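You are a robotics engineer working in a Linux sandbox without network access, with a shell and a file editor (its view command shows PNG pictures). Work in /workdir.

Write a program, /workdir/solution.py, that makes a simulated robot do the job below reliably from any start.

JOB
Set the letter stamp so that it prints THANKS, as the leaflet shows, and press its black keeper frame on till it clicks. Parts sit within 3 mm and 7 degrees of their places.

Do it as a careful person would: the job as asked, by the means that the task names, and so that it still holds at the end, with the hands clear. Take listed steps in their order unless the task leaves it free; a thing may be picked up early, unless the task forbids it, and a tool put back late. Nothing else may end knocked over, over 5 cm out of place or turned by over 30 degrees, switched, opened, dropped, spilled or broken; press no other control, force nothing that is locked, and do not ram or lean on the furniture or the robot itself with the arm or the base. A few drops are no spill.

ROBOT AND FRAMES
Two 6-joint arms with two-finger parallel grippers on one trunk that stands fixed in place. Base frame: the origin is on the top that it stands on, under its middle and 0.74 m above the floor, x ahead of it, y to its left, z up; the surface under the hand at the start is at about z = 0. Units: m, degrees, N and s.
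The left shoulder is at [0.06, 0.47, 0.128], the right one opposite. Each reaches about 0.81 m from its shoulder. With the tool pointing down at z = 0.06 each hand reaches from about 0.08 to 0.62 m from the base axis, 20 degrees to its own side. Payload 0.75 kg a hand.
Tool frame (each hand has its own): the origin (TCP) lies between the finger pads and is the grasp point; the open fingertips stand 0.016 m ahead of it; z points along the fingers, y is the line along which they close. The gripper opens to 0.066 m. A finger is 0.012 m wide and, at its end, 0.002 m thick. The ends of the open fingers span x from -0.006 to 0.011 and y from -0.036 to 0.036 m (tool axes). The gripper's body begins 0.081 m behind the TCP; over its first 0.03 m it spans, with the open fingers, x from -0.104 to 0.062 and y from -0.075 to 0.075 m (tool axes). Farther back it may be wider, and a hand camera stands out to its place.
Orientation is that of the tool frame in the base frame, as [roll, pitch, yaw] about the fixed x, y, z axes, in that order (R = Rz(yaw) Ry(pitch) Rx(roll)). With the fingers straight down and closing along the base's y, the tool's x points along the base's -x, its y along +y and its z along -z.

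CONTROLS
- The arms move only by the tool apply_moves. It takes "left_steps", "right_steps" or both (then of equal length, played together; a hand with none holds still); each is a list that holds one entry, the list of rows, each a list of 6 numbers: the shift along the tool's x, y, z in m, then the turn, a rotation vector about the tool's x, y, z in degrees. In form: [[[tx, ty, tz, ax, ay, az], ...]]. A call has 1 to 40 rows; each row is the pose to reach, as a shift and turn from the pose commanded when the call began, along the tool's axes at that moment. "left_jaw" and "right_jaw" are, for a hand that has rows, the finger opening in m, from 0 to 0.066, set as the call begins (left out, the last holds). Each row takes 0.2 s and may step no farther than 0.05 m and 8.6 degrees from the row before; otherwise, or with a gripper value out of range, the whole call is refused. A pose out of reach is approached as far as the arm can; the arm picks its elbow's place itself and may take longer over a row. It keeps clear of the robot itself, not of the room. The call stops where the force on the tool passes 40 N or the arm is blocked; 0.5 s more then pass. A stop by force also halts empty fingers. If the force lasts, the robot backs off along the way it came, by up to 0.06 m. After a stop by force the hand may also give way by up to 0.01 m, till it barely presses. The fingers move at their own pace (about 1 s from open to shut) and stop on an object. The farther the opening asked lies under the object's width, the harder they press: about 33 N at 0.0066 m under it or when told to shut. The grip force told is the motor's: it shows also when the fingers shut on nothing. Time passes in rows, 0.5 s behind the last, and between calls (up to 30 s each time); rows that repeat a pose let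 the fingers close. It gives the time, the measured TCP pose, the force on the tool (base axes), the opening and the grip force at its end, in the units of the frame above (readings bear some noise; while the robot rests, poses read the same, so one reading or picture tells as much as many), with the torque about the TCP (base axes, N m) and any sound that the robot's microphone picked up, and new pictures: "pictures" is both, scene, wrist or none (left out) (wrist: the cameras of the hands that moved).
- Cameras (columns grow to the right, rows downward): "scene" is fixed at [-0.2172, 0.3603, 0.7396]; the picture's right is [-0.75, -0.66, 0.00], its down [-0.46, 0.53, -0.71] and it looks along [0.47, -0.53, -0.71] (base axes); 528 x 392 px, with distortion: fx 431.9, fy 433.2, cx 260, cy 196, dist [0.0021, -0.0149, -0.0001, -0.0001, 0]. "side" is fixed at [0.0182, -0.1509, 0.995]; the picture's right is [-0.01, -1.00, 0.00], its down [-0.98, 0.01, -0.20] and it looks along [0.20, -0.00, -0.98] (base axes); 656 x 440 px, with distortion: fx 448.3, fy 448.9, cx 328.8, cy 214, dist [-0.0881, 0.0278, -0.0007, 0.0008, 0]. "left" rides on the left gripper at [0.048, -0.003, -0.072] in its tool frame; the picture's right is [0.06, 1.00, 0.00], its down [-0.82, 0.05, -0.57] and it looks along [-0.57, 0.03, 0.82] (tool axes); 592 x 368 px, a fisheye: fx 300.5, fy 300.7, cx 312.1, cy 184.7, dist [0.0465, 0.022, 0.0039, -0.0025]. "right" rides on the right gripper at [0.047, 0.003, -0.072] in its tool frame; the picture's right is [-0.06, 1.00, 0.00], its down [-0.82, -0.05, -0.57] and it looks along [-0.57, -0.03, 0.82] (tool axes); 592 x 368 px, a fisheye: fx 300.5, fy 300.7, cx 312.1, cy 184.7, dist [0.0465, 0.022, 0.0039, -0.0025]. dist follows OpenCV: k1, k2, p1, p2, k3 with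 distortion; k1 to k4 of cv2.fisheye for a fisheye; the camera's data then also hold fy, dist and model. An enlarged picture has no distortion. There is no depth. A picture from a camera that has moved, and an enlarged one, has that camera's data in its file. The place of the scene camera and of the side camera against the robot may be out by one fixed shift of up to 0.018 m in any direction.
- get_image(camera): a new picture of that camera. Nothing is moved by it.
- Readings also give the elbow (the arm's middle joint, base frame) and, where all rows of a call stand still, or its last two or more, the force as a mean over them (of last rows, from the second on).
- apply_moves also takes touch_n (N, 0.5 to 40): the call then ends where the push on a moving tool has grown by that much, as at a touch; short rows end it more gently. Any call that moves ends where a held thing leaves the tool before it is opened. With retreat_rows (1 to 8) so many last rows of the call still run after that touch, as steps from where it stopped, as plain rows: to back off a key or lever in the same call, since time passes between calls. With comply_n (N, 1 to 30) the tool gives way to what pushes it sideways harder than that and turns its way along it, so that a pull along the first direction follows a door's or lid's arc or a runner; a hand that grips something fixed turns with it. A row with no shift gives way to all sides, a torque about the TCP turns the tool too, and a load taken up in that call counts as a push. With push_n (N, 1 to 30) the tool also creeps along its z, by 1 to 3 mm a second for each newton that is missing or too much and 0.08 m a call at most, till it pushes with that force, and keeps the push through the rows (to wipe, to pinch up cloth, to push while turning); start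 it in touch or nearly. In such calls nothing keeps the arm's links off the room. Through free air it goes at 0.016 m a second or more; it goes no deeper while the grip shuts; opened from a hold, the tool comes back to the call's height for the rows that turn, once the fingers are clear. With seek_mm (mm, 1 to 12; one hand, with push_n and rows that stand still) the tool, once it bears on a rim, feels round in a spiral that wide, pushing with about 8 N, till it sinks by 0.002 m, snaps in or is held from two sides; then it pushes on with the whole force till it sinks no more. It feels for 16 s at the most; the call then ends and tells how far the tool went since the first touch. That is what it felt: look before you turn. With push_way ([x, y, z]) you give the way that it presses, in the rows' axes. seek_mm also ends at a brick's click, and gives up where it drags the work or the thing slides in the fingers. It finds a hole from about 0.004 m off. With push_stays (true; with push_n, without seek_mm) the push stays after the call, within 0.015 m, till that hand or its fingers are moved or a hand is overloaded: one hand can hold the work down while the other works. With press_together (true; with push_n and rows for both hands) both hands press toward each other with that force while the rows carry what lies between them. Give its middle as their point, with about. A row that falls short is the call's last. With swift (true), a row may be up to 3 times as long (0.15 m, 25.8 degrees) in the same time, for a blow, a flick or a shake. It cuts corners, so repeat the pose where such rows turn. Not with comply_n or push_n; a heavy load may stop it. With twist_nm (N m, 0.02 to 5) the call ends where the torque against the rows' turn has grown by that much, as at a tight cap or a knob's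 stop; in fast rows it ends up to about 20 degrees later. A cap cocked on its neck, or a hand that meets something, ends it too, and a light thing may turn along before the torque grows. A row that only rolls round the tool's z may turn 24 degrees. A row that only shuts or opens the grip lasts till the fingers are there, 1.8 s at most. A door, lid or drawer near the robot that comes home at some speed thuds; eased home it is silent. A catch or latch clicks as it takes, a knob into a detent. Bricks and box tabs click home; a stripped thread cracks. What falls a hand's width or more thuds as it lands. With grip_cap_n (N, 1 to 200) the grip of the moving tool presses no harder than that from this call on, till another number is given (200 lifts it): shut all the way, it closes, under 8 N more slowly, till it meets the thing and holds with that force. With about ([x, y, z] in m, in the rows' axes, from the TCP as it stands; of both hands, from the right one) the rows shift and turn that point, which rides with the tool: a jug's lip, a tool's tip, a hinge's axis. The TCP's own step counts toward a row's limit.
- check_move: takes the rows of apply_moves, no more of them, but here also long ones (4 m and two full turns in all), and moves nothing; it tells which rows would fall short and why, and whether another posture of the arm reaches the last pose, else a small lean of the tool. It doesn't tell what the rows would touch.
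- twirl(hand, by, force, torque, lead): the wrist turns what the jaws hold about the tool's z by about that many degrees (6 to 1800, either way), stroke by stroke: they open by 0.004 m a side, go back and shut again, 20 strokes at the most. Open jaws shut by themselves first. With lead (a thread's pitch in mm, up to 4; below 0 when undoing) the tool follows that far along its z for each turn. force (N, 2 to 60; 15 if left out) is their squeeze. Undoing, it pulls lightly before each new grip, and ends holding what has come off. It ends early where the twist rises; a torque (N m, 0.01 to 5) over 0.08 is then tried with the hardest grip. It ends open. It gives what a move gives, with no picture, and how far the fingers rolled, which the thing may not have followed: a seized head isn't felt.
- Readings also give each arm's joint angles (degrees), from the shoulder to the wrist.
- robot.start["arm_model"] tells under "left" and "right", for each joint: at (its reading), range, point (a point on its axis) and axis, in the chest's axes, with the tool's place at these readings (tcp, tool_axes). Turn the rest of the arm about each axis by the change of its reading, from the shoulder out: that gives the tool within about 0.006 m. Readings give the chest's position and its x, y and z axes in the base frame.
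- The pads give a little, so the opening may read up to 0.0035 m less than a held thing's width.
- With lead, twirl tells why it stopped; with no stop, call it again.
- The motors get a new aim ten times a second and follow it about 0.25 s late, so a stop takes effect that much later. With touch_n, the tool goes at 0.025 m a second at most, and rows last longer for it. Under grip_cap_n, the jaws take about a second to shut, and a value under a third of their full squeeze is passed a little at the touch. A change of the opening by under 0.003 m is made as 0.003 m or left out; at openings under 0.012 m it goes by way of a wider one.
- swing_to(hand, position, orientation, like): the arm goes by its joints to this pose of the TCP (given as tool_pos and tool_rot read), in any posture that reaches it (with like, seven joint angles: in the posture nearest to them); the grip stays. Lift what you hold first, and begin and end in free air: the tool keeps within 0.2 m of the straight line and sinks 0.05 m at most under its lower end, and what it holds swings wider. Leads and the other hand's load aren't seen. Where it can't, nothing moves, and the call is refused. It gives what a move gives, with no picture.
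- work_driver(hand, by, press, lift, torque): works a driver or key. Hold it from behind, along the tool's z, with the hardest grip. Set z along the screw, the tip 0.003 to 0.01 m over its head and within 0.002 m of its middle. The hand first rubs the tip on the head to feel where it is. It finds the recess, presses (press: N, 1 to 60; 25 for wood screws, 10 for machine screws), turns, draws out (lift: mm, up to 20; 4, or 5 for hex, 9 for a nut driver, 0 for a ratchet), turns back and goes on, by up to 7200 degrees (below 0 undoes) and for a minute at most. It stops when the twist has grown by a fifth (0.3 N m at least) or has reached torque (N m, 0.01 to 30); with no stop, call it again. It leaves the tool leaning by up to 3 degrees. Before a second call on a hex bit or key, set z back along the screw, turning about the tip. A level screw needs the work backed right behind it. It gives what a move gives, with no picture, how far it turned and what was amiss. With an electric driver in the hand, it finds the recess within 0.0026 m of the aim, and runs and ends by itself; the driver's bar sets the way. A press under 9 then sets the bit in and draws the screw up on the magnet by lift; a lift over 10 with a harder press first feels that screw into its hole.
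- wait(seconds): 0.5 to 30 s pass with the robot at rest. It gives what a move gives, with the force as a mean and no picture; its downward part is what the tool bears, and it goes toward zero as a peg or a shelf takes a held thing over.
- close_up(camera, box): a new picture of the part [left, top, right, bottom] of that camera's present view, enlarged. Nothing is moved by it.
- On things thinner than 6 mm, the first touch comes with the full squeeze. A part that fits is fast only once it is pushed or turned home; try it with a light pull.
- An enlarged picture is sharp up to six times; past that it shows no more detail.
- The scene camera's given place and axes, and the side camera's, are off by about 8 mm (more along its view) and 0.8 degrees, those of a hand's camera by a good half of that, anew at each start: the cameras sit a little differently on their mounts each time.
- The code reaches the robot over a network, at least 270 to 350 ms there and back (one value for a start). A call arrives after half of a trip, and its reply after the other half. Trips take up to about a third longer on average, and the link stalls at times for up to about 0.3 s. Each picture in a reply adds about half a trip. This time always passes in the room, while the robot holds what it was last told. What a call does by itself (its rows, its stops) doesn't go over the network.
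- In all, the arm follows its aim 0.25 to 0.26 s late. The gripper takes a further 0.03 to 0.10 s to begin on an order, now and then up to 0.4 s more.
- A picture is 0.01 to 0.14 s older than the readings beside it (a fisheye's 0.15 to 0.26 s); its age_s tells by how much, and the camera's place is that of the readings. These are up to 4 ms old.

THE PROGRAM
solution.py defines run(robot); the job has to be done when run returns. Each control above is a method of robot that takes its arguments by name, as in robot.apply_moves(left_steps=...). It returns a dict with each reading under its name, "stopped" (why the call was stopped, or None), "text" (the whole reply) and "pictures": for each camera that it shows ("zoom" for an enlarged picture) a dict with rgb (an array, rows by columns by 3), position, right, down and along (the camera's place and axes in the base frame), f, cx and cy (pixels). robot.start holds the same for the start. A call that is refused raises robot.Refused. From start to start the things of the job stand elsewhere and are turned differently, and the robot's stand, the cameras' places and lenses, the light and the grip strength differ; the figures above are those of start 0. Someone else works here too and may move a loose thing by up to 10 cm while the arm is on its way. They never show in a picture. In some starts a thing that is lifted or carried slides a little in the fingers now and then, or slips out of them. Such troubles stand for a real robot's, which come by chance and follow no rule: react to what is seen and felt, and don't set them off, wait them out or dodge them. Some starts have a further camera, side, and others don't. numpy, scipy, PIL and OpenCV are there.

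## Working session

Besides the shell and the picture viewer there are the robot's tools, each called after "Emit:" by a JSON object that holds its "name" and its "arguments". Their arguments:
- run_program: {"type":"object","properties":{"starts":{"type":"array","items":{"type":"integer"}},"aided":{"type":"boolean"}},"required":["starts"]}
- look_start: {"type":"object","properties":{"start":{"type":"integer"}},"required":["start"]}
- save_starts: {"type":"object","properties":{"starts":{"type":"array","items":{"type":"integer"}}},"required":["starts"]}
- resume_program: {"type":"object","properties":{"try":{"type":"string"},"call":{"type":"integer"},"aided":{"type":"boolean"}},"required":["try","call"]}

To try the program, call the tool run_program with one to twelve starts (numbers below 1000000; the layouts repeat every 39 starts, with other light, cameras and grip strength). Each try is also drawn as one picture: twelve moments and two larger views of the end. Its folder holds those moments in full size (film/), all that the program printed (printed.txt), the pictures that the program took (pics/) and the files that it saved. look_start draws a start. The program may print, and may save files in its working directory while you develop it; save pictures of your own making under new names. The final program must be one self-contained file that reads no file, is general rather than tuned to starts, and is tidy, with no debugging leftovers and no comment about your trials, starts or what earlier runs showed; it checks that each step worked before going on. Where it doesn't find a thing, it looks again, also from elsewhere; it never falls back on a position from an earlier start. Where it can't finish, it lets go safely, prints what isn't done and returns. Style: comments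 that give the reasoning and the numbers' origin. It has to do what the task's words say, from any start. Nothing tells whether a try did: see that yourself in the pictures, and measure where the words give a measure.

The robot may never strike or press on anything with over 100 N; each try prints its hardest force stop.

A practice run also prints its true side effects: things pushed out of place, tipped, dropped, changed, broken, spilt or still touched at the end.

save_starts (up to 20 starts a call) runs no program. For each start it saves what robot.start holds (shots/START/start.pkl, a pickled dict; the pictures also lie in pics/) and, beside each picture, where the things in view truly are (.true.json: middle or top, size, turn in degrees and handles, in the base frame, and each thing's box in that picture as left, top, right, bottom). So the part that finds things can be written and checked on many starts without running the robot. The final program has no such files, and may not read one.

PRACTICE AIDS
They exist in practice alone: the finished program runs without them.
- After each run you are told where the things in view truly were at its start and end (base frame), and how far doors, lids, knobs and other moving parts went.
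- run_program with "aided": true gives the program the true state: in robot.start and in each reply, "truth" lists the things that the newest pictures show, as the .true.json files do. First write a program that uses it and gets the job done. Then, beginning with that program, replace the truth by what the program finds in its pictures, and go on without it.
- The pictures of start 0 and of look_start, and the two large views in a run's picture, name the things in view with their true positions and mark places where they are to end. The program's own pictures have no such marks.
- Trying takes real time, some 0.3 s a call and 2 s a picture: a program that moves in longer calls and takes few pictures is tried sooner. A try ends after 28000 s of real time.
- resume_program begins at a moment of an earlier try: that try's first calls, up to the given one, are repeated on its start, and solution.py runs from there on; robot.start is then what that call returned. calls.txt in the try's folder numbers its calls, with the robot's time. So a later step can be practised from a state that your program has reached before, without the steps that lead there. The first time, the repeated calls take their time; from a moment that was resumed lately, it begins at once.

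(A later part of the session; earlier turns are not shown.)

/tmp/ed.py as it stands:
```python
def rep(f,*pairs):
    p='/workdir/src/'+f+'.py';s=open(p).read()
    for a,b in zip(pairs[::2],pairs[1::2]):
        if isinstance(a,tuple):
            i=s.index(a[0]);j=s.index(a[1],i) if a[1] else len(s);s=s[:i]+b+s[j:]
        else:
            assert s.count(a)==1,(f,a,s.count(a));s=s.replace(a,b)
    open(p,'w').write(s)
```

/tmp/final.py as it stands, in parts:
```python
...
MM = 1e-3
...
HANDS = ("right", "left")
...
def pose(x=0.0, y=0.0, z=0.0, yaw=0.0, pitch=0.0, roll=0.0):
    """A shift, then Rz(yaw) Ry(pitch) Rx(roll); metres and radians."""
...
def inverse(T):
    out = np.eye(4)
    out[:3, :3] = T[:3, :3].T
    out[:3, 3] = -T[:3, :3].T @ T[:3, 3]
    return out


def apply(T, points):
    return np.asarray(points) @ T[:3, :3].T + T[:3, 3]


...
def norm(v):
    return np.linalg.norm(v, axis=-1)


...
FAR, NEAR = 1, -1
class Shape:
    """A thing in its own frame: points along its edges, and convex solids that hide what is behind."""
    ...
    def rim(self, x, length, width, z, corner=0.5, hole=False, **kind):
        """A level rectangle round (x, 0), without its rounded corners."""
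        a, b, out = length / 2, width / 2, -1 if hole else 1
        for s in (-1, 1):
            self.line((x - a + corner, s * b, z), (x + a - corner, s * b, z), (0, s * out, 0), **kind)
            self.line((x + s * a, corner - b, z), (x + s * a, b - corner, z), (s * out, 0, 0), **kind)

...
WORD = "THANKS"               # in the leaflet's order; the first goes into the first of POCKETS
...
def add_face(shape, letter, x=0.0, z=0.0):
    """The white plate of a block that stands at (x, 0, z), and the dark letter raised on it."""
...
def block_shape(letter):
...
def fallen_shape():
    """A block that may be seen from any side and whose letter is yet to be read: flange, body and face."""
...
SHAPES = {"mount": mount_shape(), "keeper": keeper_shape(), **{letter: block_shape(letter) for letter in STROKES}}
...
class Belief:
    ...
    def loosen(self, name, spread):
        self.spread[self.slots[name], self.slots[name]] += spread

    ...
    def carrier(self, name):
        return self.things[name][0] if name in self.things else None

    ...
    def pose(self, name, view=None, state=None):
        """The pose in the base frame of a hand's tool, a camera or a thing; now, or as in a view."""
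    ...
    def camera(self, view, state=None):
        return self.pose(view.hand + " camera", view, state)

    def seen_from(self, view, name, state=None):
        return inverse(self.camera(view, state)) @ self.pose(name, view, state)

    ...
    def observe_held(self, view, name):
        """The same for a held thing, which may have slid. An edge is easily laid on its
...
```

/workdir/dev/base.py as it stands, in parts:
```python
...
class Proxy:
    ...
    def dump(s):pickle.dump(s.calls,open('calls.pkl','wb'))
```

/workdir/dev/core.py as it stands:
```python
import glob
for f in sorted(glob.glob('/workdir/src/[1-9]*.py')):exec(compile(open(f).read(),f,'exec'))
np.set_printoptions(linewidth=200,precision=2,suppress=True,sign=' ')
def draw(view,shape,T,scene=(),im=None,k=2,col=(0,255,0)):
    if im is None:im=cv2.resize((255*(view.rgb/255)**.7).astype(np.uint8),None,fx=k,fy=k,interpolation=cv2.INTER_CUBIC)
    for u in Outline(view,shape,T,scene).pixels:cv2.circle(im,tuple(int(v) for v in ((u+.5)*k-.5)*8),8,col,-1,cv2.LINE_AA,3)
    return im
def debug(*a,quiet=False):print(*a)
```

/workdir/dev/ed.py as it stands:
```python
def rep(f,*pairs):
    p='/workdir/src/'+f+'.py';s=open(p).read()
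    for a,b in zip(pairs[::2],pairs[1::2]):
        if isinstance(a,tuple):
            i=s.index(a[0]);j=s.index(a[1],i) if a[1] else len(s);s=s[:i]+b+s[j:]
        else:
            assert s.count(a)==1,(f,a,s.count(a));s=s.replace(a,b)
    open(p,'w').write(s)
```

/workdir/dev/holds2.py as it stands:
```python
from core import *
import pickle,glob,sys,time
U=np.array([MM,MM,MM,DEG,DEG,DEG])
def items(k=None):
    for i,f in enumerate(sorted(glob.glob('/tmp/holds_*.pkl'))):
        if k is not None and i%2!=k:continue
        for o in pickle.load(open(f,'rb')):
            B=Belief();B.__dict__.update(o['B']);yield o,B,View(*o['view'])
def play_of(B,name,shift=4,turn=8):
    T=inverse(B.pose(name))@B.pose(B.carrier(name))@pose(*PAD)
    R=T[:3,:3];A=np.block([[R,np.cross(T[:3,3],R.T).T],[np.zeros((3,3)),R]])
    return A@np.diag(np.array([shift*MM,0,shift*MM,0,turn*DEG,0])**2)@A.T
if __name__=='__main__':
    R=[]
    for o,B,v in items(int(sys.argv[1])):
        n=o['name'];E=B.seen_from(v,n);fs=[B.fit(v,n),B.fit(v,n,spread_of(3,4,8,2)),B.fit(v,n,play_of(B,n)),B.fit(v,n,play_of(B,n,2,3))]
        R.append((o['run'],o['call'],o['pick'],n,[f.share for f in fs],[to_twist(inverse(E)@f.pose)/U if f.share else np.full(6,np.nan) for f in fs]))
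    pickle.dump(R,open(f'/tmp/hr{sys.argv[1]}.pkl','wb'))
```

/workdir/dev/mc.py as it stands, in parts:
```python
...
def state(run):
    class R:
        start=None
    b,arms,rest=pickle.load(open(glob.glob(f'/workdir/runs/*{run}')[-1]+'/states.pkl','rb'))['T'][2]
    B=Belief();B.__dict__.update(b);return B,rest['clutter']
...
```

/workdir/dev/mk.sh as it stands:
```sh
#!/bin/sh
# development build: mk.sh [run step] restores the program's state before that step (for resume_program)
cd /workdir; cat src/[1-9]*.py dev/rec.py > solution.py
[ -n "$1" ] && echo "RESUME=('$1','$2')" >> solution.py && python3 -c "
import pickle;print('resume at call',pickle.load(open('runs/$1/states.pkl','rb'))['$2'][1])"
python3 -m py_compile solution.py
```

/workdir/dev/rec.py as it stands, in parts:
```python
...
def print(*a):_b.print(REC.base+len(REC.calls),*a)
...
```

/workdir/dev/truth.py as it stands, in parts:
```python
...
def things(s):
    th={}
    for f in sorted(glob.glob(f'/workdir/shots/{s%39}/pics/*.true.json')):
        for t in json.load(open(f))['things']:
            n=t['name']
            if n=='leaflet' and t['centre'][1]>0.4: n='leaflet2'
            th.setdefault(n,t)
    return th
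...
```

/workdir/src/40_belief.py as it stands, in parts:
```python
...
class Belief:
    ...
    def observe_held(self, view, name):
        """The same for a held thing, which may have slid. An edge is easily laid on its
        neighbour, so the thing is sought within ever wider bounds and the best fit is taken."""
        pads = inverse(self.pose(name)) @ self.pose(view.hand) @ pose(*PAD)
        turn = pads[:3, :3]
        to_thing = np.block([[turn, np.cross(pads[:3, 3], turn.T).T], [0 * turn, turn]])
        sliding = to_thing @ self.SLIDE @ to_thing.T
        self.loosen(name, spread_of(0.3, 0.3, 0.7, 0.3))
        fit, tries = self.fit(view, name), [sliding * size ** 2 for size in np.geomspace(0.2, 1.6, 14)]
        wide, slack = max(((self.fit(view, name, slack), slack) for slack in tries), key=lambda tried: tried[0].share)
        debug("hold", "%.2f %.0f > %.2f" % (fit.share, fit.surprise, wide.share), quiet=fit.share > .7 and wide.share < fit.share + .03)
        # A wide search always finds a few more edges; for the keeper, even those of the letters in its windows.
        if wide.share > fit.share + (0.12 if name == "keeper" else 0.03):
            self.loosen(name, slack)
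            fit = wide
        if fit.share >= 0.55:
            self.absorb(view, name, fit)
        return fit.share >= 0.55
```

View /workdir/dev/m1.png

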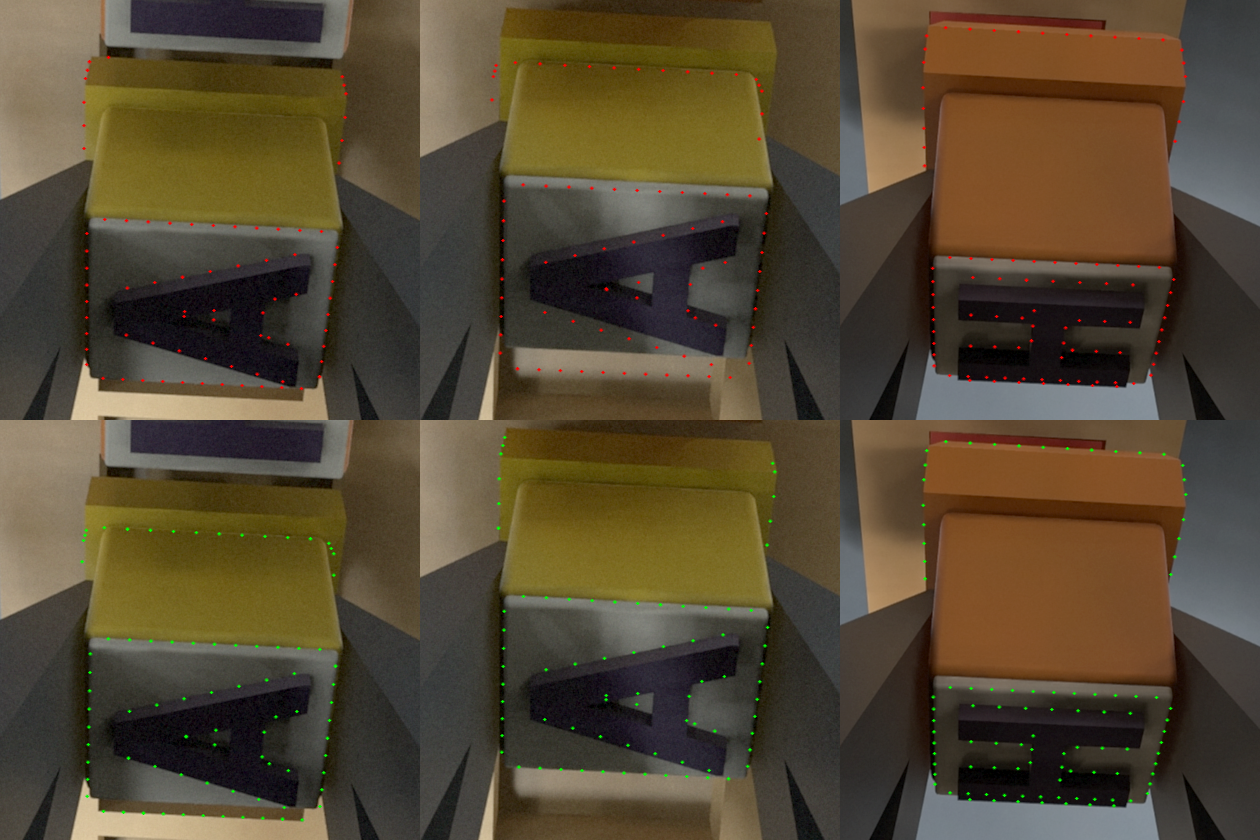

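```bash
cd /workdir; python3 - <<'E'
import sys;sys.path.insert(0,'dev')
from ed import rep
rep('40_belief',('''        fit, tries = self.fit(view, name), [sliding''','''        if fit.share >= 0.55:
            self.absorb'''),'''        expected, fit = self.seen_from(view, name), self.fit(view, name)
        tries = [(self.fit(view, name, slack), slack) for slack in np.geomspace(0.2, 1.6, 14)[:, None, None] ** 2 * sliding]

        def merit(fit):      # a wide search always finds a few more edges, so each millimetre of slide has its price
            return fit.share and fit.share - PRICE * norm(fit.pose[:3, 3] - expected[:3, 3]) / MM

        wide, slack = max(tries, key=lambda tried: merit(tried[0]))
        debug("hold", "%.2f %.0f > %.2f" % (fit.share, fit.surprise, wide.share), quiet=fit.share > .7 and wide.share < fit.share + .1)
        if merit(wide) > merit(fit) + (0.1 if name == "keeper" else 0.02):      # the keeper's windows fill with the letters' edges
            self.loosen(name, slack)
            fit = wide
''')
E
cd dev; cat > holds8.py <<'E'
from holds2 import *
import core
log=[];core.debug=lambda *a,**k:log.append(a[1])
def err(a,b,n):
    p=np.array([[-55,0,0],[55,0,0]] if n=='keeper' else [[-9,0,0],[9,0,0]])*MM
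    return norm((apply(inverse(a)@b,p)-p)[:,:2]).max()/MM
var=sys.argv[1];core.PRICE=float(sys.argv[2])
for L in WORD:
    if 'j' in var:SHAPES[L].rim(0,15,19,9,gap=2,corner=1.5,side=NEAR)
    if 'f' in var:SHAPES[L].rim(0,18,22,9,gap=2,side=NEAR)
key=None;G=[]
for o,B0,v in items():
    n=o['name']
    if n=='keeper':continue
    if key!=(o['run'],o['pick']):key=(o['run'],o['pick']);B=B0;G.append([])
    else:
        for m in B0.things:      # the other things as they were believed at this view
            if m!=n:B.things[m]=B0.things[m]
        keep=B.state[B.slots[n]].copy();cam=B.seen_from(v,n);B.state=B0.state.copy();B.joints=B0.joints
        B.things[n]=(v.hand,inverse(B.pose(v.hand,v))@B.camera(v)@cam);B.state[B.slots[n]]=0
    ok=B.observe_held(v,n)
    G[-1].append((o['run'],n,o['call'],ok,log[-1],B.seen_from(v,n)))
pickle.dump(G,open(f'/tmp/G_{var}_{sys.argv[2]}.pkl','wb'))
e=np.array([err(a[5],b[5],a[1]) for g in G for a,b in zip(g,g[1:])]);s=np.array([max(float(a[4].split()[0]),float(a[4].split()[-1])) for g in G for a in g])
print(var,sys.argv[2],len(e),'jumps >.3,.5,.8,1.5:',[(int((e>t).sum())) for t in(.3,.5,.8,1.5)],'share p1,5,50',np.percentile(s,[1,5,50]),'fails',sum(not a[3] for g in G for a in g))
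E
export OMP_NUM_THREADS=1 OPENBLAS_NUM_THREADS=1
time (printf '%s\n' "- 0" "- 0.01" "j 0.01" "jf 0.01" | xargs -P2 -L1 python3 holds8.py)
```

```text
- 0.01 283 jumps >.3,.5,.8,1.5: [36, 16, 7, 1] share p1,5,50 [ 0.72  0.8   0.95] fails 0
- 0 283 jumps >.3,.5,.8,1.5: [38, 20, 8, 3] share p1,5,50 [ 0.72  0.8   0.94] fails 0
j 0.01 283 jumps >.3,.5,.8,1.5: [17, 11, 5, 1] share p1,5,50 [ 0.74  0.8   0.94] fails 0
jf 0.01 283 jumps >.3,.5,.8,1.5: [16, 2, 1, 0] share p1,5,50 [ 0.74  0.78  0.94] fails 0
real	8m37.182s
user	16m9.155s
sys	0m4.047s
```

```bash
cd /workdir; python3 - <<'E'
import sys;sys.path.insert(0,'dev')
from ed import rep
rep('20_shapes','''def block_shape(letter):
    shape = Shape()
    add_face(shape, letter)
''','''def block_shape(letter, close=False):
    """A block on its flange. The creases between its faces of one colour show only from close by."""
    shape = Shape()
    add_face(shape, letter)
    if close:
        shape.rim(0, 15, 19, 9, gap=2, corner=1.5, side=NEAR)
        shape.rim(0, 18, 22, 9, gap=2, side=NEAR)
''','''FALLEN = fallen_shape()
''','''HELD = {**SHAPES, **{letter: block_shape(letter, close=True) for letter in WORD}}
FALLEN = fallen_shape()
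''')
rep('40_belief','''        return FALLEN if name in self.fallen else SHAPES[name]
''','''        if name in self.fallen:
            return FALLEN
        return HELD[name] if self.carrier(name) in HANDS else SHAPES[name]
''','PRICE * norm','0.01 * norm')
E
sed -n '/def observe_held/,$p' src/40_belief.py; sh dev/mk.sh; python3 dev/final.py /tmp/final.py; python3 -c "print([(s,s%39) for s in (190,191,192,193,194,221,207,212,216,228)])"
```

```text
    def observe_held(self, view, name):
        """The same for a held thing, which may have slid. An edge is easily laid on its
        neighbour, so the thing is sought within ever wider bounds and the best fit is taken."""
        pads = inverse(self.pose(name)) @ self.pose(view.hand) @ pose(*PAD)
        turn = pads[:3, :3]
        to_thing = np.block([[turn, np.cross(pads[:3, 3], turn.T).T], [0 * turn, turn]])
        sliding = to_thing @ self.SLIDE @ to_thing.T
        self.loosen(name, spread_of(0.3, 0.3, 0.7, 0.3))
        expected, fit = self.seen_from(view, name), self.fit(view, name)
        tries = [(self.fit(view, name, slack), slack) for slack in np.geomspace(0.2, 1.6, 14)[:, None, None] ** 2 * sliding]

        def merit(fit):      # a wide search always finds a few more edges, so each millimetre of slide has its price
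            return fit.share and fit.share - 0.01 * norm(fit.pose[:3, 3] - expected[:3, 3]) / MM

        wide, slack = max(tries, key=lambda tried: merit(tried[0]))
        debug("hold", "%.2f %.0f > %.2f" % (fit.share, fit.surprise, wide.share), quiet=fit.share > .7 and wide.share < fit.share + .1)
        if merit(wide) > merit(fit) + (0.1 if name == "keeper" else 0.02):      # the keeper's windows fill with the letters' edges
            self.loosen(name, slack)
            fit = wide
        if fit.share >= 0.55:
            self.absorb(view, name, fit)
        return fit.share >= 0.55
unused: ['_', 'run']
1834 lines; longest 144 ; over 130: 13
[(190, 34), (191, 35), (192, 36), (193, 37), (194, 38), (221, 26), (207, 12), (212, 17), (216, 21), (228, 33)]
```

Emit:
{"name": "run_program", "arguments": {"starts": [190,191,192,193,194,221,207,212]}}

```text
start 190: the program ran to its end; ended at 462 s after 191 calls; force stops 0; side effects: none; picture: runs/033_start190/film.png
truly, at the start (base frame, m): maple stamp mount middle [0.103, -0.108, 0.016], turned -99.0 degrees; red letter block middle [0.226, -0.129, 0.015], turned 131.0 degrees; orange letter block middle [0.233, -0.063, 0.015], turned 158.0 degrees; yellow letter block middle [0.287, 0.025, 0.015], turned 137.0 degrees; green letter block middle [0.269, -0.359, 0.015], turned 88.0 degrees; blue letter block middle [0.107, -0.322, 0.015], turned -159.0 degrees; purple letter block middle [0.308, 0.084, 0.015], turned -156.0 degrees; black keeper frame middle [0.31, -0.11, 0.015], turned -90.0 degrees; treats chalkboard middle [0.325, 0.32, 0.072], turned -90.0 degrees; leaflet middle [0.544, 0.58, 0.133], turned -90.0 degrees; terrazzo sign foot middle [0.23, 0.49, 0.016], turned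 -90.0 degrees; grooved post middle [0.267, 0.675, 0.08], turned 0.0 degrees; teal letter block middle [0.253, -0.25, 0.015], turned -90.0 degrees; grooved post middle [0.203, 0.675, 0.08], turned 0.0 degrees; white ball finial middle [0.195, 0.33, 0.011], turned -90.0 degrees; white ball finial middle [0.195, 0.272, 0.011], turned -90.0 degrees
truly, at the end (base frame, m): maple stamp mount middle [0.104, -0.108, 0.016], turned -99.0 degrees; red letter block middle [0.096, -0.162, 0.031], turned -99.0 degrees; orange letter block middle [0.099, -0.141, 0.031], turned 81.0 degrees; yellow letter block middle [0.102, -0.119, 0.031], turned -99.0 degrees; green letter block middle [0.106, -0.097, 0.031], turned 81.0 degrees; blue letter block middle [0.109, -0.075, 0.031], turned -99.0 degrees; purple letter block middle [0.112, -0.054, 0.031], turned -99.0 degrees; black keeper frame middle [0.104, -0.108, 0.028], turned 81.0 degrees; treats chalkboard middle [0.325, 0.32, 0.072], turned -90.0 degrees; white ball finial middle [0.195, 0.33, 0.011], turned -90.0 degrees; terrazzo sign foot middle [0.23, 0.49, 0.016], turned -90.0 degrees; white ball finial middle [0.195, 0.272, 0.011], turned -90.0 degrees; teal letter block middle [0.253, -0.25, 0.015], turned -90.0 degrees; grooved post middle [0.267, 0.675, 0.08], turned 0.0 degrees; grooved post middle [0.203, 0.675, 0.08], turned 0.0 degrees; leaflet middle [0.544, 0.58, 0.133], turned -90.0 degrees
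28 moved Y [ 0.26  -0.257] 0.97
111 K right 4.1 
186 # apply_moves {'heard': 'snap'}
187 pressed right -0.004 25 [-2.0, -1.7, 23.7]
189 The stamp is set and its keeper has clicked.

start 191: the program ran to its end; ended at 623 s after 252 calls; force stops 0; side effects: none; picture: runs/033_start191/film.png
truly, at the start (base frame, m): maple stamp mount middle [0.159, 0.169, 0.016], turned 86.0 degrees; red letter block middle [0.11, -0.112, 0.015], turned -16.0 degrees; orange letter block middle [0.182, -0.157, 0.015], turned -135.0 degrees; yellow letter block middle [0.244, 0.095, 0.015], turned 125.0 degrees; green letter block middle [0.118, -0.056, 0.015], turned 82.0 degrees; blue letter block middle [0.238, -0.377, 0.015], turned 148.0 degrees; purple letter block middle [0.374, -0.134, 0.015], turned -56.0 degrees; black keeper frame middle [0.31, -0.06, 0.015], turned -90.0 degrees; teal letter block middle [0.253, -0.2, 0.015], turned -90.0 degrees; leaflet middle [0.547, -0.024, 0.133], turned -87.0 degrees; pink letter block middle [0.253, 0.14, 0.015], turned -90.0 degrees; treats chalkboard middle [0.325, 0.37, 0.072], turned -90.0 degrees; white ball finial middle [0.195, 0.322, 0.011], turned -90.0 degrees; white ball finial middle [0.195, 0.38, 0.011], turned -90.0 degrees
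truly, at the end (base frame, m): maple stamp mount middle [0.16, 0.17, 0.016], turned 86.0 degrees; red letter block middle [0.163, 0.225, 0.031], turned 86.0 degrees; orange letter block middle [0.162, 0.203, 0.031], turned 86.0 degrees; yellow letter block middle [0.16, 0.181, 0.031], turned 86.0 degrees; green letter block middle [0.159, 0.159, 0.031], turned 86.0 degrees; blue letter block middle [0.157, 0.137, 0.031], turned 86.0 degrees; purple letter block middle [0.155, 0.115, 0.031], turned 86.0 degrees; black keeper frame middle [0.16, 0.17, 0.028], turned 86.0 degrees; treats chalkboard middle [0.325, 0.37, 0.072], turned -90.0 degrees; white ball finial middle [0.195, 0.38, 0.011], turned -90.0 degrees; white ball finial middle [0.195, 0.322, 0.011], turned -90.0 degrees; terrazzo sign foot middle [0.23, 0.54, 0.016], turned -90.0 degrees; teal letter block middle [0.253, -0.2, 0.015], turned -90.0 degrees; pink letter block middle [0.253, 0.14, 0.015], turned -90.0 degrees; leaflet middle [0.544, 0.63, 0.133], turned -90.0 degrees; grooved post middle [0.267, 0.725, 0.08], turned 0.0 degrees
28 moved H [ 0.176 -0.161] 0.90
28 T right 3.0 [ 0.15 -0.05  0.  ]
63 H right 3.0 [ 0.15 -0.05  0.  ]
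87 slide [ 0.2  0.3 -2.2  0.4  0.1  0. ]
201 slide [ 0.2  0.2 -3.   0.5 -0.5  0.1]
207 hold 0.68 22 > 0.83
207 slide [-0.1 -0.1 -3.2 -0.3  0.   0.1]
219 hold 0.76 19 > 0.91
219 slide [ 0.2 -0.1 -2.9 -1.   0.  -0.1]
247 # apply_moves {'heard': 'snap'}
248 pressed left 0.004 29 [-1.5, 4.1, 22.6]
250 The stamp is set and its keeper has clicked.

start 192: the program ran to its end; ended at 596 s after 234 calls; force stops 0; side effects: none; picture: runs/033_start192/film.png
truly, at the start (base frame, m): maple stamp mount middle [0.157, -0.313, 0.016], turned -7.0 degrees; red letter block middle [0.148, 0.069, 0.015], turned -169.0 degrees; orange letter block middle [0.471, -0.143, 0.015], turned -93.0 degrees; yellow letter block middle [0.211, 0.248, 0.015], turned -170.0 degrees; green letter block middle [0.233, -0.194, 0.015], turned 100.0 degrees; blue letter block middle [0.284, 0.009, 0.015], turned -74.0 degrees; purple letter block middle [0.216, 0.156, 0.015], turned -155.0 degrees; black keeper frame middle [0.36, -0.06, 0.015], turned -90.0 degrees; treats chalkboard middle [0.375, 0.37, 0.072], turned -90.0 degrees; terrazzo sign foot middle [0.28, 0.54, 0.016], turned -90.0 degrees; white ball finial middle [0.245, 0.38, 0.011], turned -90.0 degrees; leaflet middle [0.594, 0.63, 0.133], turned -90.0 degrees; grooved post middle [0.317, 0.725, 0.08], turned 0.0 degrees; white ball finial middle [0.245, 0.322, 0.011], turned -90.0 degrees; grooved post middle [0.253, 0.725, 0.08], turned 0.0 degrees; teal letter block middle [0.303, -0.2, 0.015], turned -90.0 degrees
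truly, at the end (base frame, m): maple stamp mount middle [0.158, -0.312, 0.016], turned -8.0 degrees; red letter block middle [0.212, -0.32, 0.031], turned -8.0 degrees; orange letter block middle [0.191, -0.316, 0.031], turned -8.0 degrees; yellow letter block middle [0.169, -0.313, 0.031], turned -8.0 degrees; green letter block middle [0.147, -0.31, 0.031], turned 172.0 degrees; blue letter block middle [0.125, -0.307, 0.031], turned -8.0 degrees; purple letter block middle [0.103, -0.304, 0.031], turned -8.0 degrees; black keeper frame middle [0.158, -0.312, 0.028], turned -8.0 degrees; treats chalkboard middle [0.375, 0.37, 0.072], turned -90.0 degrees; white ball finial middle [0.245, 0.38, 0.011], turned -90.0 degrees; white ball finial middle [0.245, 0.322, 0.011], turned -90.0 degrees; terrazzo sign foot middle [0.28, 0.54, 0.016], turned -90.0 degrees; teal letter block middle [0.303, -0.2, 0.015], turned -90.0 degrees; pink letter block middle [0.303, 0.14, 0.015], turned -90.0 degrees; grooved post middle [0.317, 0.725, 0.08], turned 0.0 degrees; grooved post middle [0.253, 0.725, 0.08], turned 0.0 degrees
62 slide [ 0.3  0.1 -2.  -0.1  0.1 -0.2]
72 A left 5.4 [ 0.15 -0.05  0.  ]
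87 A right 2.4 
98 slide [ 0.4  0.  -2.  -0.4  0.6  0. ]
109 N right 3.0 
129 K right 4.1 
144 hold 0.75 2 > 0.85
150 S left 7.9 [ 0.15 -0.05  0.  ]
165 S right 4.9 
181 slide [-1.2  0.  -0.   0.   2.5 -0. ]
199 slide [-0.9 -0.1 -4.3 -0.  -0.3  0.1]
229 # apply_moves {'heard': 'snap'}
230 pressed right 0.008 25 [3.0, 2.3, 22.5]
232 The stamp is set and its keeper has clicked.

start 193: the program ran to its end; ended at 523 s after 204 calls; force stops 0; side effects: none; picture: runs/033_start193/film.png
truly, at the start (base frame, m): maple stamp mount middle [0.192, 0.032, 0.016], turned -162.0 degrees; red letter block middle [0.333, 0.261, 0.015], turned 68.0 degrees; orange letter block middle [0.351, -0.182, 0.015], turned 107.0 degrees; yellow letter block middle [0.278, -0.094, 0.015], turned 130.0 degrees; green letter block middle [0.391, -0.244, 0.015], turned -115.0 degrees; blue letter block middle [0.249, -0.309, 0.015], turned -77.0 degrees; purple letter block middle [0.238, -0.221, 0.015], turned 78.0 degrees; black keeper frame middle [0.36, -0.06, 0.015], turned -90.0 degrees; treats chalkboard middle [0.375, 0.37, 0.072], turned -90.0 degrees; terrazzo sign foot middle [0.28, 0.54, 0.016], turned -90.0 degrees; white ball finial middle [0.245, 0.38, 0.011], turned -90.0 degrees; leaflet middle [0.594, 0.63, 0.133], turned -90.0 degrees; white ball finial middle [0.245, 0.322, 0.011], turned -90.0 degrees; grooved post middle [0.317, 0.725, 0.08], turned 0.0 degrees; grooved post middle [0.253, 0.725, 0.08], turned 0.0 degrees; teal letter block middle [0.303, -0.2, 0.015], turned -90.0 degrees
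truly, at the end (base frame, m): maple stamp mount middle [0.191, 0.033, 0.016], turned -162.0 degrees; red letter block middle [0.243, 0.05, 0.031], turned 18.0 degrees; orange letter block middle [0.222, 0.043, 0.031], turned 18.0 degrees; yellow letter block middle [0.201, 0.036, 0.031], turned 17.0 degrees; green letter block middle [0.18, 0.03, 0.031], turned -162.0 degrees; blue letter block middle [0.159, 0.023, 0.031], turned 18.0 degrees; purple letter block middle [0.138, 0.017, 0.031], turned -163.0 degrees; black keeper frame middle [0.191, 0.033, 0.028], turned -162.0 degrees; treats chalkboard middle [0.375, 0.37, 0.072], turned -90.0 degrees; white ball finial middle [0.245, 0.38, 0.011], turned -90.0 degrees; white ball finial middle [0.245, 0.322, 0.011], turned -90.0 degrees; terrazzo sign foot middle [0.28, 0.54, 0.016], turned -90.0 degrees; teal letter block middle [0.303, -0.2, 0.015], turned -90.0 degrees; pink letter block middle [0.303, 0.14, 0.015], turned -90.0 degrees; grooved post middle [0.317, 0.725, 0.08], turned 0.0 degrees; grooved post middle [0.253, 0.725, 0.08], turned 0.0 degrees
28 T left 2.9 
65 nudged [-0.9 -1.3  0.1 -0.4  0.2 -0.2]
135 nudged [-0.4 -1.5  0.4 -0.4 -0.   0. ]
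199 # apply_moves {'heard': 'snap'}
200 pressed right 0.004 25 [0.7, 2.9, 24.8]
202 The stamp is set and its keeper has clicked.

start 194: the program ran to its end; ended at 549 s after 232 calls; force stops 0; side effects: none; picture: runs/033_start194/film.png
truly, at the start (base frame, m): maple stamp mount middle [0.175, -0.247, 0.016], turned 9.0 degrees; red letter block middle [0.152, -0.107, 0.015], turned -102.0 degrees; orange letter block middle [0.288, -0.173, 0.015], turned -89.0 degrees; yellow letter block middle [0.415, 0.032, 0.015], turned 10.0 degrees; green letter block middle [0.401, -0.294, 0.015], turned -122.0 degrees; blue letter block middle [0.462, -0.123, 0.015], turned -139.0 degrees; purple letter block middle [0.209, -0.069, 0.015], turned -23.0 degrees; black keeper frame middle [0.36, -0.11, 0.015], turned -90.0 degrees; treats chalkboard middle [0.375, 0.32, 0.072], turned -90.0 degrees; terrazzo sign foot middle [0.28, 0.49, 0.016], turned -90.0 degrees; leaflet middle [0.594, 0.58, 0.133], turned -90.0 degrees; grooved post middle [0.317, 0.675, 0.08], turned 0.0 degrees; grooved post middle [0.253, 0.675, 0.08], turned 0.0 degrees; white ball finial middle [0.245, 0.33, 0.011], turned -90.0 degrees; teal letter block middle [0.303, -0.25, 0.015], turned -90.0 degrees; white ball finial middle [0.245, 0.272, 0.011], turned -90.0 degrees
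truly, at the end (base frame, m): maple stamp mount middle [0.175, -0.247, 0.016], turned 8.0 degrees; red letter block middle [0.121, -0.255, 0.031], turned -171.0 degrees; orange letter block middle [0.142, -0.252, 0.031], turned -172.0 degrees; yellow letter block middle [0.164, -0.249, 0.031], turned -172.0 degrees; green letter block middle [0.186, -0.246, 0.031], turned -172.0 degrees; blue letter block middle [0.207, -0.243, 0.031], turned -172.0 degrees; purple letter block middle [0.229, -0.24, 0.031], turned 8.0 degrees; black keeper frame middle [0.175, -0.247, 0.028], turned 8.0 degrees; treats chalkboard middle [0.375, 0.32, 0.072], turned -90.0 degrees; white ball finial middle [0.245, 0.33, 0.011], turned -90.0 degrees; terrazzo sign foot middle [0.28, 0.49, 0.016], turned -90.0 degrees; white ball finial middle [0.245, 0.272, 0.011], turned -90.0 degrees; teal letter block middle [0.303, -0.25, 0.015], turned -90.0 degrees; grooved post middle [0.317, 0.675, 0.08], turned 0.0 degrees; grooved post middle [0.253, 0.675, 0.08], turned 0.0 degrees; pink letter block middle [0.303, 0.09, 0.015], turned -90.0 degrees
35 T: the fingers closed to 0 mm on T
37 moved T [ 0.173 -0.152] 0.89
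37 T: T has been moved
85 A right 3.9 
106 after True [-0.2 -0.4  2.9 -0.6 -0.4  0.1]
227 # apply_moves {'heard': 'snap'}
228 pressed right -0.004 25 [-1.4, -4.2, 20.1]
230 The stamp is set and its keeper has clicked.

start 221: the program ran to its end; ended at 549 s after 225 calls; force stops 0; side effects: none; picture: runs/033_start221/film.png
truly, at the start (base frame, m): maple stamp mount middle [0.119, 0.048, 0.016], turned 72.0 degrees; red letter block middle [0.176, 0.188, 0.015], turned -25.0 degrees; orange letter block middle [0.302, -0.038, 0.015], turned 177.0 degrees; yellow letter block middle [0.214, -0.007, 0.015], turned -124.0 degrees; green letter block middle [0.409, -0.011, 0.015], turned 98.0 degrees; blue letter block middle [0.411, 0.065, 0.015], turned -108.0 degrees; purple letter block middle [0.198, 0.12, 0.015], turned -98.0 degrees; black keeper frame middle [0.36, -0.06, 0.015], turned -90.0 degrees; treats chalkboard middle [0.375, 0.37, 0.072], turned -90.0 degrees; pink letter block middle [0.303, 0.14, 0.015], turned -90.0 degrees; white ball finial middle [0.245, 0.322, 0.011], turned -90.0 degrees; white ball finial middle [0.245, 0.38, 0.011], turned -90.0 degrees; teal letter block middle [0.303, -0.2, 0.015], turned -90.0 degrees; leaflet middle [0.591, 0.056, 0.133], turned -94.0 degrees; terrazzo sign foot middle [0.28, 0.54, 0.016], turned -90.0 degrees
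truly, at the end (base frame, m): maple stamp mount middle [0.121, 0.047, 0.016], turned 71.0 degrees; red letter block middle [0.104, -0.005, 0.031], turned -109.0 degrees; orange letter block middle [0.111, 0.015, 0.031], turned -109.0 degrees; yellow letter block middle [0.118, 0.036, 0.031], turned -109.0 degrees; green letter block middle [0.125, 0.057, 0.031], turned 71.0 degrees; blue letter block middle [0.132, 0.078, 0.031], turned -109.0 degrees; purple letter block middle [0.14, 0.098, 0.031], turned -109.0 degrees; black keeper frame middle [0.121, 0.047, 0.028], turned 71.0 degrees; treats chalkboard middle [0.375, 0.37, 0.072], turned -90.0 degrees; white ball finial middle [0.245, 0.38, 0.011], turned -90.0 degrees; white ball finial middle [0.245, 0.322, 0.011], turned -90.0 degrees; terrazzo sign foot middle [0.28, 0.54, 0.016], turned -90.0 degrees; teal letter block middle [0.303, -0.2, 0.015], turned -90.0 degrees; pink letter block middle [0.303, 0.14, 0.015], turned -90.0 degrees; grooved post middle [0.317, 0.725, 0.08], turned 0.0 degrees; grooved post middle [0.253, 0.725, 0.08], turned 0.0 degrees
36 T: the fingers closed to 0 mm on T
38 T: T is not where it was
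42 moved T [0.133 0.249] 0.93
42 T left 4.2 [ 0.15 -0.05  0.  ]
220 # apply_moves {'heard': 'snap'}
221 pressed right -0.004 25 [0.1, -7.9, 22.8]
223 The stamp is set and its keeper has clicked.

start 207: the program ran to its end; ended at 797 s after 298 calls; force stops 0; side effects: none; picture: runs/033_start207/film.png
truly, at the start (base frame, m): maple stamp mount middle [0.205, 0.187, 0.016], turned -162.0 degrees; red letter block middle [0.153, -0.213, 0.015], turned 32.0 degrees; orange letter block middle [0.197, -0.207, 0.015], turned 23.0 degrees; yellow letter block middle [0.063, -0.14, 0.015], turned -150.0 degrees; green letter block middle [0.236, -0.16, 0.015], turned -7.0 degrees; blue letter block middle [0.375, -0.156, 0.015], turned -159.0 degrees; purple letter block middle [0.172, -0.155, 0.015], turned 129.0 degrees; black keeper frame middle [0.31, -0.11, 0.015], turned -90.0 degrees; pink letter block middle [0.253, 0.09, 0.015], turned -90.0 degrees; teal letter block middle [0.253, -0.25, 0.015], turned -90.0 degrees; leaflet middle [0.543, -0.016, 0.133], turned -83.0 degrees; treats chalkboard middle [0.325, 0.32, 0.072], turned -90.0 degrees; white ball finial middle [0.195, 0.272, 0.011], turned -90.0 degrees; white ball finial middle [0.195, 0.33, 0.011], turned -90.0 degrees
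truly, at the end (base frame, m): maple stamp mount middle [0.206, 0.189, 0.016], turned -162.0 degrees; red letter block middle [0.153, 0.172, 0.031], turned -162.0 degrees; orange letter block middle [0.175, 0.179, 0.031], turned 18.0 degrees; yellow letter block middle [0.196, 0.186, 0.031], turned -162.0 degrees; green letter block middle [0.217, 0.192, 0.031], turned 18.0 degrees; blue letter block middle [0.238, 0.199, 0.031], turned -162.0 degrees; purple letter block middle [0.259, 0.206, 0.031], turned -162.0 degrees; black keeper frame middle [0.206, 0.189, 0.028], turned 18.0 degrees; treats chalkboard middle [0.325, 0.32, 0.072], turned -90.0 degrees; white ball finial middle [0.195, 0.33, 0.011], turned -90.0 degrees; terrazzo sign foot middle [0.23, 0.49, 0.016], turned -90.0 degrees; teal letter block middle [0.253, -0.25, 0.015], turned -90.0 degrees; white ball finial middle [0.195, 0.272, 0.011], turned -90.0 degrees; grooved post middle [0.267, 0.675, 0.08], turned 0.0 degrees; grooved post middle [0.203, 0.675, 0.08], turned 0.0 degrees; leaflet middle [0.544, 0.58, 0.133], turned -90.0 degrees
28 T right 3.0 [ 0.15 -0.05  0.  ]
30 T: T is not where it was
32 moved T [ 0.073 -0.214] 0.92
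32 T right 3.3 [ 0.15 -0.05  0.  ]
41 slide [-0.1 -0.  -3.2  0.8 -0.1 -0.1]
67 H right 3.0 [ 0.15 -0.05  0.  ]
106 A right 3.0 [ 0.15 -0.05  0.  ]
143 N right 3.4 [ 0.15 -0.05  0.  ]
180 K right 4.0 [ 0.15 -0.05  0.  ]
218 S left 3.8 
235 nudged [-1.6  2.7  9.  -0.6  0.4 -0.2]
237 S: S did not go in
238 S left 2.4 
252 keeper left 3.6 
293 # apply_moves {'heard': 'snap'}
294 pressed left 0.004 29 [-2.2, 2.0, 22.7]
296 The stamp is set and its keeper has clicked.

start 212: the program ran to its end; ended at 745 s after 280 calls; force stops 0; side effects: none; picture: runs/033_start212/film.png
truly, at the start (base frame, m): maple stamp mount middle [0.138, 0.215, 0.016], turned 163.0 degrees; red letter block middle [0.424, -0.128, 0.015], turned 176.0 degrees; orange letter block middle [0.418, -0.254, 0.015], turned -127.0 degrees; yellow letter block middle [0.082, 0.097, 0.015], turned -4.0 degrees; green letter block middle [0.223, -0.168, 0.015], turned -180.0 degrees; blue letter block middle [0.421, -0.185, 0.015], turned -5.0 degrees; purple letter block middle [0.44, -0.034, 0.015], turned 51.0 degrees; black keeper frame middle [0.36, -0.06, 0.015], turned -90.0 degrees; pink letter block middle [0.303, 0.14, 0.015], turned -90.0 degrees; treats chalkboard middle [0.375, 0.37, 0.072], turned -90.0 degrees; teal letter block middle [0.303, -0.2, 0.015], turned -90.0 degrees; white ball finial middle [0.245, 0.322, 0.011], turned -90.0 degrees; white ball finial middle [0.245, 0.38, 0.011], turned -90.0 degrees; leaflet middle [0.578, -0.013, 0.133], turned -90.0 degrees; terrazzo sign foot middle [0.28, 0.54, 0.016], turned -90.0 degrees
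truly, at the end (base frame, m): maple stamp mount middle [0.138, 0.217, 0.016], turned 163.0 degrees; red letter block middle [0.086, 0.233, 0.031], turned 163.0 degrees; orange letter block middle [0.107, 0.227, 0.031], turned 163.0 degrees; yellow letter block middle [0.128, 0.22, 0.031], turned 163.0 degrees; green letter block middle [0.149, 0.214, 0.031], turned 163.0 degrees; blue letter block middle [0.17, 0.208, 0.031], turned 163.0 degrees; purple letter block middle [0.191, 0.202, 0.031], turned -17.0 degrees; black keeper frame middle [0.138, 0.217, 0.028], turned 163.0 degrees; treats chalkboard middle [0.375, 0.37, 0.072], turned -90.0 degrees; white ball finial middle [0.245, 0.38, 0.011], turned -90.0 degrees; white ball finial middle [0.245, 0.322, 0.011], turned -90.0 degrees; terrazzo sign foot middle [0.28, 0.54, 0.016], turned -90.0 degrees; teal letter block middle [0.303, -0.2, 0.015], turned -90.0 degrees; pink letter block middle [0.303, 0.14, 0.015], turned -90.0 degrees; grooved post middle [0.317, 0.725, 0.08], turned 0.0 degrees; grooved post middle [0.253, 0.725, 0.08], turned 0.0 degrees
28 T right 3.6 [ 0.15 -0.05  0.  ]
64 H right 3.8 [ 0.15 -0.05  0.  ]
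110 slide [-1.2 -0.2 -3.7 -0.2 -0.5 -0. ]
122 N right 3.0 [ 0.15 -0.05  0.  ]
157 K right 3.0 [ 0.15 -0.05  0.  ]
167 slide [-0.6  0.  -2.8  0.6 -0.2 -0.5]
195 S right 4.3 [ 0.15 -0.05  0.  ]
207 slide [ 0.1 -0.2  0.4 -0.   3.3 -0.6]
222 slide [-0.5  0.2 -2.7  0.1 -1.   0. ]
232 after True [-0.4 -0.   2.9 -0.9 -0.5 -0.3]
232 keeper left 3.0 
275 # apply_moves {'heard': 'snap'}
276 pressed left -0.004 29 [-0.8, 2.0, 21.6]
278 The stamp is set and its keeper has clicked.
```

```bash
cd /workdir; cp -r src dev/src_033; sh dev/mk.sh; echo "DROPS={'H':(8,30),'K':(8,30),'keeper':(8,30)}" >> solution.py
```

```text
(no output)
```

Emit:
{"name": "run_program", "arguments": {"starts": [159,162,184]}}

```text
start 159: the program ran to its end; ended at 397 s after 170 calls; force stops 0; side effects: none; picture: runs/034_start159/film.png
truly, at the start (base frame, m): maple stamp mount middle [0.212, -0.251, 0.016], turned -56.0 degrees; red letter block middle [0.181, 0.141, 0.015], turned -105.0 degrees; orange letter block middle [0.293, -0.001, 0.015], turned 153.0 degrees; yellow letter block middle [0.44, 0.011, 0.015], turned -142.0 degrees; green letter block middle [0.435, -0.08, 0.015], turned 94.0 degrees; blue letter block middle [0.359, -0.348, 0.015], turned -24.0 degrees; purple letter block middle [0.216, 0.069, 0.015], turned -105.0 degrees; black keeper frame middle [0.36, -0.06, 0.015], turned -90.0 degrees; pink letter block middle [0.303, 0.14, 0.015], turned -90.0 degrees; teal letter block middle [0.303, -0.2, 0.015], turned -90.0 degrees; leaflet middle [0.582, -0.063, 0.133], turned -92.0 degrees; white ball finial middle [0.245, 0.322, 0.011], turned -90.0 degrees; treats chalkboard middle [0.375, 0.37, 0.072], turned -90.0 degrees;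 white ball finial middle [0.245, 0.38, 0.011], turned -90.0 degrees
truly, at the end (base frame, m): maple stamp mount middle [0.212, -0.251, 0.016], turned -56.0 degrees; red letter block middle [0.244, -0.297, 0.031], turned -56.0 degrees; orange letter block middle [0.145, -0.166, 0.01], turned 45.0 degrees; yellow letter block middle [0.44, 0.011, 0.015], turned -142.0 degrees; green letter block middle [0.435, -0.08, 0.015], turned 94.0 degrees; blue letter block middle [0.359, -0.348, 0.015], turned -24.0 degrees; purple letter block middle [0.216, 0.069, 0.015], turned -105.0 degrees; black keeper frame middle [0.36, -0.06, 0.015], turned -90.0 degrees; treats chalkboard middle [0.375, 0.37, 0.072], turned -90.0 degrees; white ball finial middle [0.245, 0.38, 0.011], turned -90.0 degrees; white ball finial middle [0.245, 0.322, 0.011], turned -90.0 degrees; terrazzo sign foot middle [0.28, 0.54, 0.016], turned -90.0 degrees; teal letter block middle [0.303, -0.2, 0.015], turned -90.0 degrees; pink letter block middle [0.303, 0.14, 0.015], turned -90.0 degrees; grooved post middle [0.317, 0.725, 0.08], turned 0.0 degrees; grooved post middle [0.253, 0.725, 0.08], turned 0.0 degrees
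28 T right 2.2 
58 DROP H [ 0.238 -0.282  0.054]
60 H: the held thing left the tool
77 fallen H 4 0.91 (array([ 0.2262, -0.2636,  0.0327]), array([-0.49,  0.76, -0.42]))
168 Stopped, as H can't be brought nearer to its place. Not done: H, A, N, K, S, keeper, click.

start 162: the program ran to its end; ended at 819 s after 326 calls; force stops 0; side effects: stamp mount is still touched; stamp frame is still touched; picture: runs/034_start162/film.png
truly, at the start (base frame, m): maple stamp mount middle [0.151, -0.054, 0.016], turned -70.0 degrees; red letter block middle [0.282, -0.262, 0.015], turned -112.0 degrees; orange letter block middle [0.22, -0.339, 0.015], turned -10.0 degrees; yellow letter block middle [0.274, -0.144, 0.015], turned 35.0 degrees; green letter block middle [0.233, -0.071, 0.015], turned 62.0 degrees; blue letter block middle [0.21, -0.231, 0.015], turned 6.0 degrees; purple letter block middle [0.235, -0.005, 0.015], turned -85.0 degrees; black keeper frame middle [0.36, -0.06, 0.015], turned -90.0 degrees; treats chalkboard middle [0.375, 0.37, 0.072], turned -90.0 degrees; terrazzo sign foot middle [0.28, 0.54, 0.016], turned -90.0 degrees; white ball finial middle [0.245, 0.38, 0.011], turned -90.0 degrees; leaflet middle [0.594, 0.63, 0.133], turned -90.0 degrees; white ball finial middle [0.245, 0.322, 0.011], turned -90.0 degrees; grooved post middle [0.317, 0.725, 0.08], turned 0.0 degrees; grooved post middle [0.253, 0.725, 0.08], turned 0.0 degrees; teal letter block middle [0.303, -0.2, 0.015], turned -90.0 degrees
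truly, at the end (base frame, m): maple stamp mount middle [0.312, -0.386, 0.228], turned -90.0 degrees; red letter block middle [0.313, -0.331, 0.244], turned 90.0 degrees; orange letter block middle [0.313, -0.353, 0.244], turned 90.0 degrees; yellow letter block middle [0.312, -0.375, 0.243], turned 90.0 degrees; green letter block middle [0.312, -0.397, 0.243], turned -90.0 degrees; blue letter block middle [0.312, -0.419, 0.243], turned 90.0 degrees; purple letter block middle [0.312, -0.441, 0.243], turned 90.0 degrees; black keeper frame middle [0.312, -0.387, 0.244], turned -90.0 degrees; treats chalkboard middle [0.375, 0.37, 0.072], turned -90.0 degrees; white ball finial middle [0.245, 0.38, 0.011], turned -90.0 degrees; white ball finial middle [0.245, 0.322, 0.011], turned -90.0 degrees; terrazzo sign foot middle [0.28, 0.54, 0.016], turned -90.0 degrees; teal letter block middle [0.303, -0.2, 0.015], turned -90.0 degrees; pink letter block middle [0.303, 0.14, 0.015], turned -90.0 degrees; leaflet middle [0.553, -0.137, 0.133], turned -73.0 degrees; grooved post middle [0.317, 0.725, 0.08], turned 0.0 degrees
59 DROP H [ 0.174 -0.056  0.062]
61 H: the held thing left the tool
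84 fallen H 6 0.56 (array([ 0.1731, -0.0538,  0.027 ]), array([-0.02,  0.08,  1.  ]))
84 upright [ 0.1726 -0.0575  0.0267]
115 slide [-0.2 -0.  -2.5 -0.2  0.9  0. ]
173 DROP K [ 0.212 -0.209  0.062]
175 K: the held thing left the tool
192 fallen K 4 0.57 (array([ 0.2122, -0.2066,  0.0037]), array([-0.04,  0.04,  1.  ]))
192 upright [ 0.2138 -0.2093  0.002 ]
210 nudged [-1.2  0.5  1.9  0.2  0.4  0. ]
248 DROP keeper [ 0.154 -0.052  0.072]
250 keeper: the held thing left the tool
267 bar keeper [ 0.1552 -0.0518  0.0237] 2.5
267 keeper right 2.0 
277 keeper: mount is not where it was
324 Stopped, as mount can't be found. Not done: keeper, click.

start 184: the program ran to its end; ended at 896 s after 389 calls; force stops 12, the hardest at 65 N; side effects: type n is still touched; stamp frame is still touched; picture: runs/034_start184/film.png
truly, at the start (base frame, m): maple stamp mount middle [0.221, -0.036, 0.016], turned 49.0 degrees; red letter block middle [0.321, 0.063, 0.015], turned -65.0 degrees; orange letter block middle [0.43, -0.138, 0.015], turned -139.0 degrees; yellow letter block middle [0.346, 0.113, 0.015], turned 169.0 degrees; green letter block middle [0.347, -0.203, 0.015], turned -153.0 degrees; blue letter block middle [0.417, 0.045, 0.015], turned -7.0 degrees; purple letter block middle [0.171, -0.162, 0.015], turned -79.0 degrees; black keeper frame middle [0.36, -0.06, 0.015], turned -90.0 degrees; pink letter block middle [0.303, 0.14, 0.015], turned -90.0 degrees; teal letter block middle [0.303, -0.2, 0.015], turned -90.0 degrees; leaflet middle [0.601, -0.096, 0.133], turned -84.0 degrees; white ball finial middle [0.245, 0.322, 0.011], turned -90.0 degrees; treats chalkboard middle [0.375, 0.37, 0.072], turned -90.0 degrees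; white ball finial middle [0.245, 0.38, 0.011], turned -90.0 degrees
truly, at the end (base frame, m): maple stamp mount middle [0.148, -0.162, 0.016], turned 179.0 degrees; red letter block middle [0.203, -0.163, 0.031], turned -1.0 degrees; orange letter block middle [0.181, -0.163, 0.031], turned 179.0 degrees; yellow letter block middle [0.202, -0.091, 0.01], turned -2.0 degrees; green letter block middle [0.309, -0.392, 0.228], turned -2.0 degrees; blue letter block middle [0.115, -0.162, 0.031], turned -1.0 degrees; purple letter block middle [0.093, -0.162, 0.031], turned -1.0 degrees; black keeper frame middle [0.315, -0.391, 0.24], turned -1.0 degrees; treats chalkboard middle [0.375, 0.37, 0.072], turned -90.0 degrees; white ball finial middle [0.245, 0.38, 0.011], turned -90.0 degrees; white ball finial middle [0.245, 0.322, 0.011], turned -90.0 degrees; terrazzo sign foot middle [0.28, 0.54, 0.016], turned -90.0 degrees; teal letter block middle [0.303, -0.2, 0.015], turned -90.0 degrees; pink letter block middle [0.303, 0.14, 0.015], turned -90.0 degrees; grooved post middle [0.317, 0.725, 0.08], turned 0.0 degrees; grooved post middle [0.253, 0.725, 0.08], turned 0.0 degrees
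 at 58 N (the readings are from after the stop); the commanded pose is now the measured one'}
345 keeper: stopped in row 10 (right hand): the force on the tool passed its limit at 58 N (the readings are from after the stop); the commanded pose is now the measured one
346 keeper right 4.5 [ 0.15 -0.16  0.  ]
351 # apply_moves {'stopped in row 10 (right hand)': 'the force on the tool passed its limit at 47 N (the readings are from after the stop); the commanded pose is now the measured one'}
352 keeper: stopped in row 10 (right hand): the force on the tool passed its limit at 47 N (the readings are from after the stop); the commanded pose is now the measured one
353 keeper right 4.5 [ 0.15 -0.16  0.  ]
358 # apply_moves {'stopped in row 10 (right hand)': 'the force on the tool passed its limit at 48 N (the readings are from after the stop); the commanded pose is now the measured one'}
359 keeper: stopped in row 10 (right hand): the force on the tool passed its limit at 48 N (the readings are from after the stop); the commanded pose is now the measured one
360 keeper right 4.5 [ 0.15 -0.16  0.  ]
365 # apply_moves {'stopped in row 10 (right hand)': 'the force on the tool passed its limit at 47 N (the readings are from after the stop); the commanded pose is now the measured one'}
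366 keeper: stopped in row 10 (right hand): the force on the tool passed its limit at 47 N (the readings are from after the stop); the commanded pose is now the measured one
367 keeper right 4.5 [ 0.15 -0.16  0.  ]
372 # apply_moves {'stopped in row 10 (right hand)': 'the force on the tool passed its limit at 58 N (the readings are from after the stop); the commanded pose is now the measured one'}
373 keeper: stopped in row 10 (right hand): the force on the tool passed its limit at 58 N (the readings are from after the stop); the commanded pose is now the measured one
373 Stopped, as keeper went wrong too often. Not done: keeper, click.
376 # apply_moves {'stopped in row 10 (right hand)': 'the force on the tool passed its limit at 53 N (the readings are from after the stop); the commanded pose is now the measured one'}
380 # apply_moves {'stopped in row 10 (right hand)': 'the force on the tool passed its limit at 58 N (the readings are from after the stop); the commanded pose is now the measured one'}
384 # apply_moves {'stopped in row 10 (right hand)': 'the force on the tool passed its limit at 50 N (the readings are from after the stop); the commanded pose is now the measured one'}
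```

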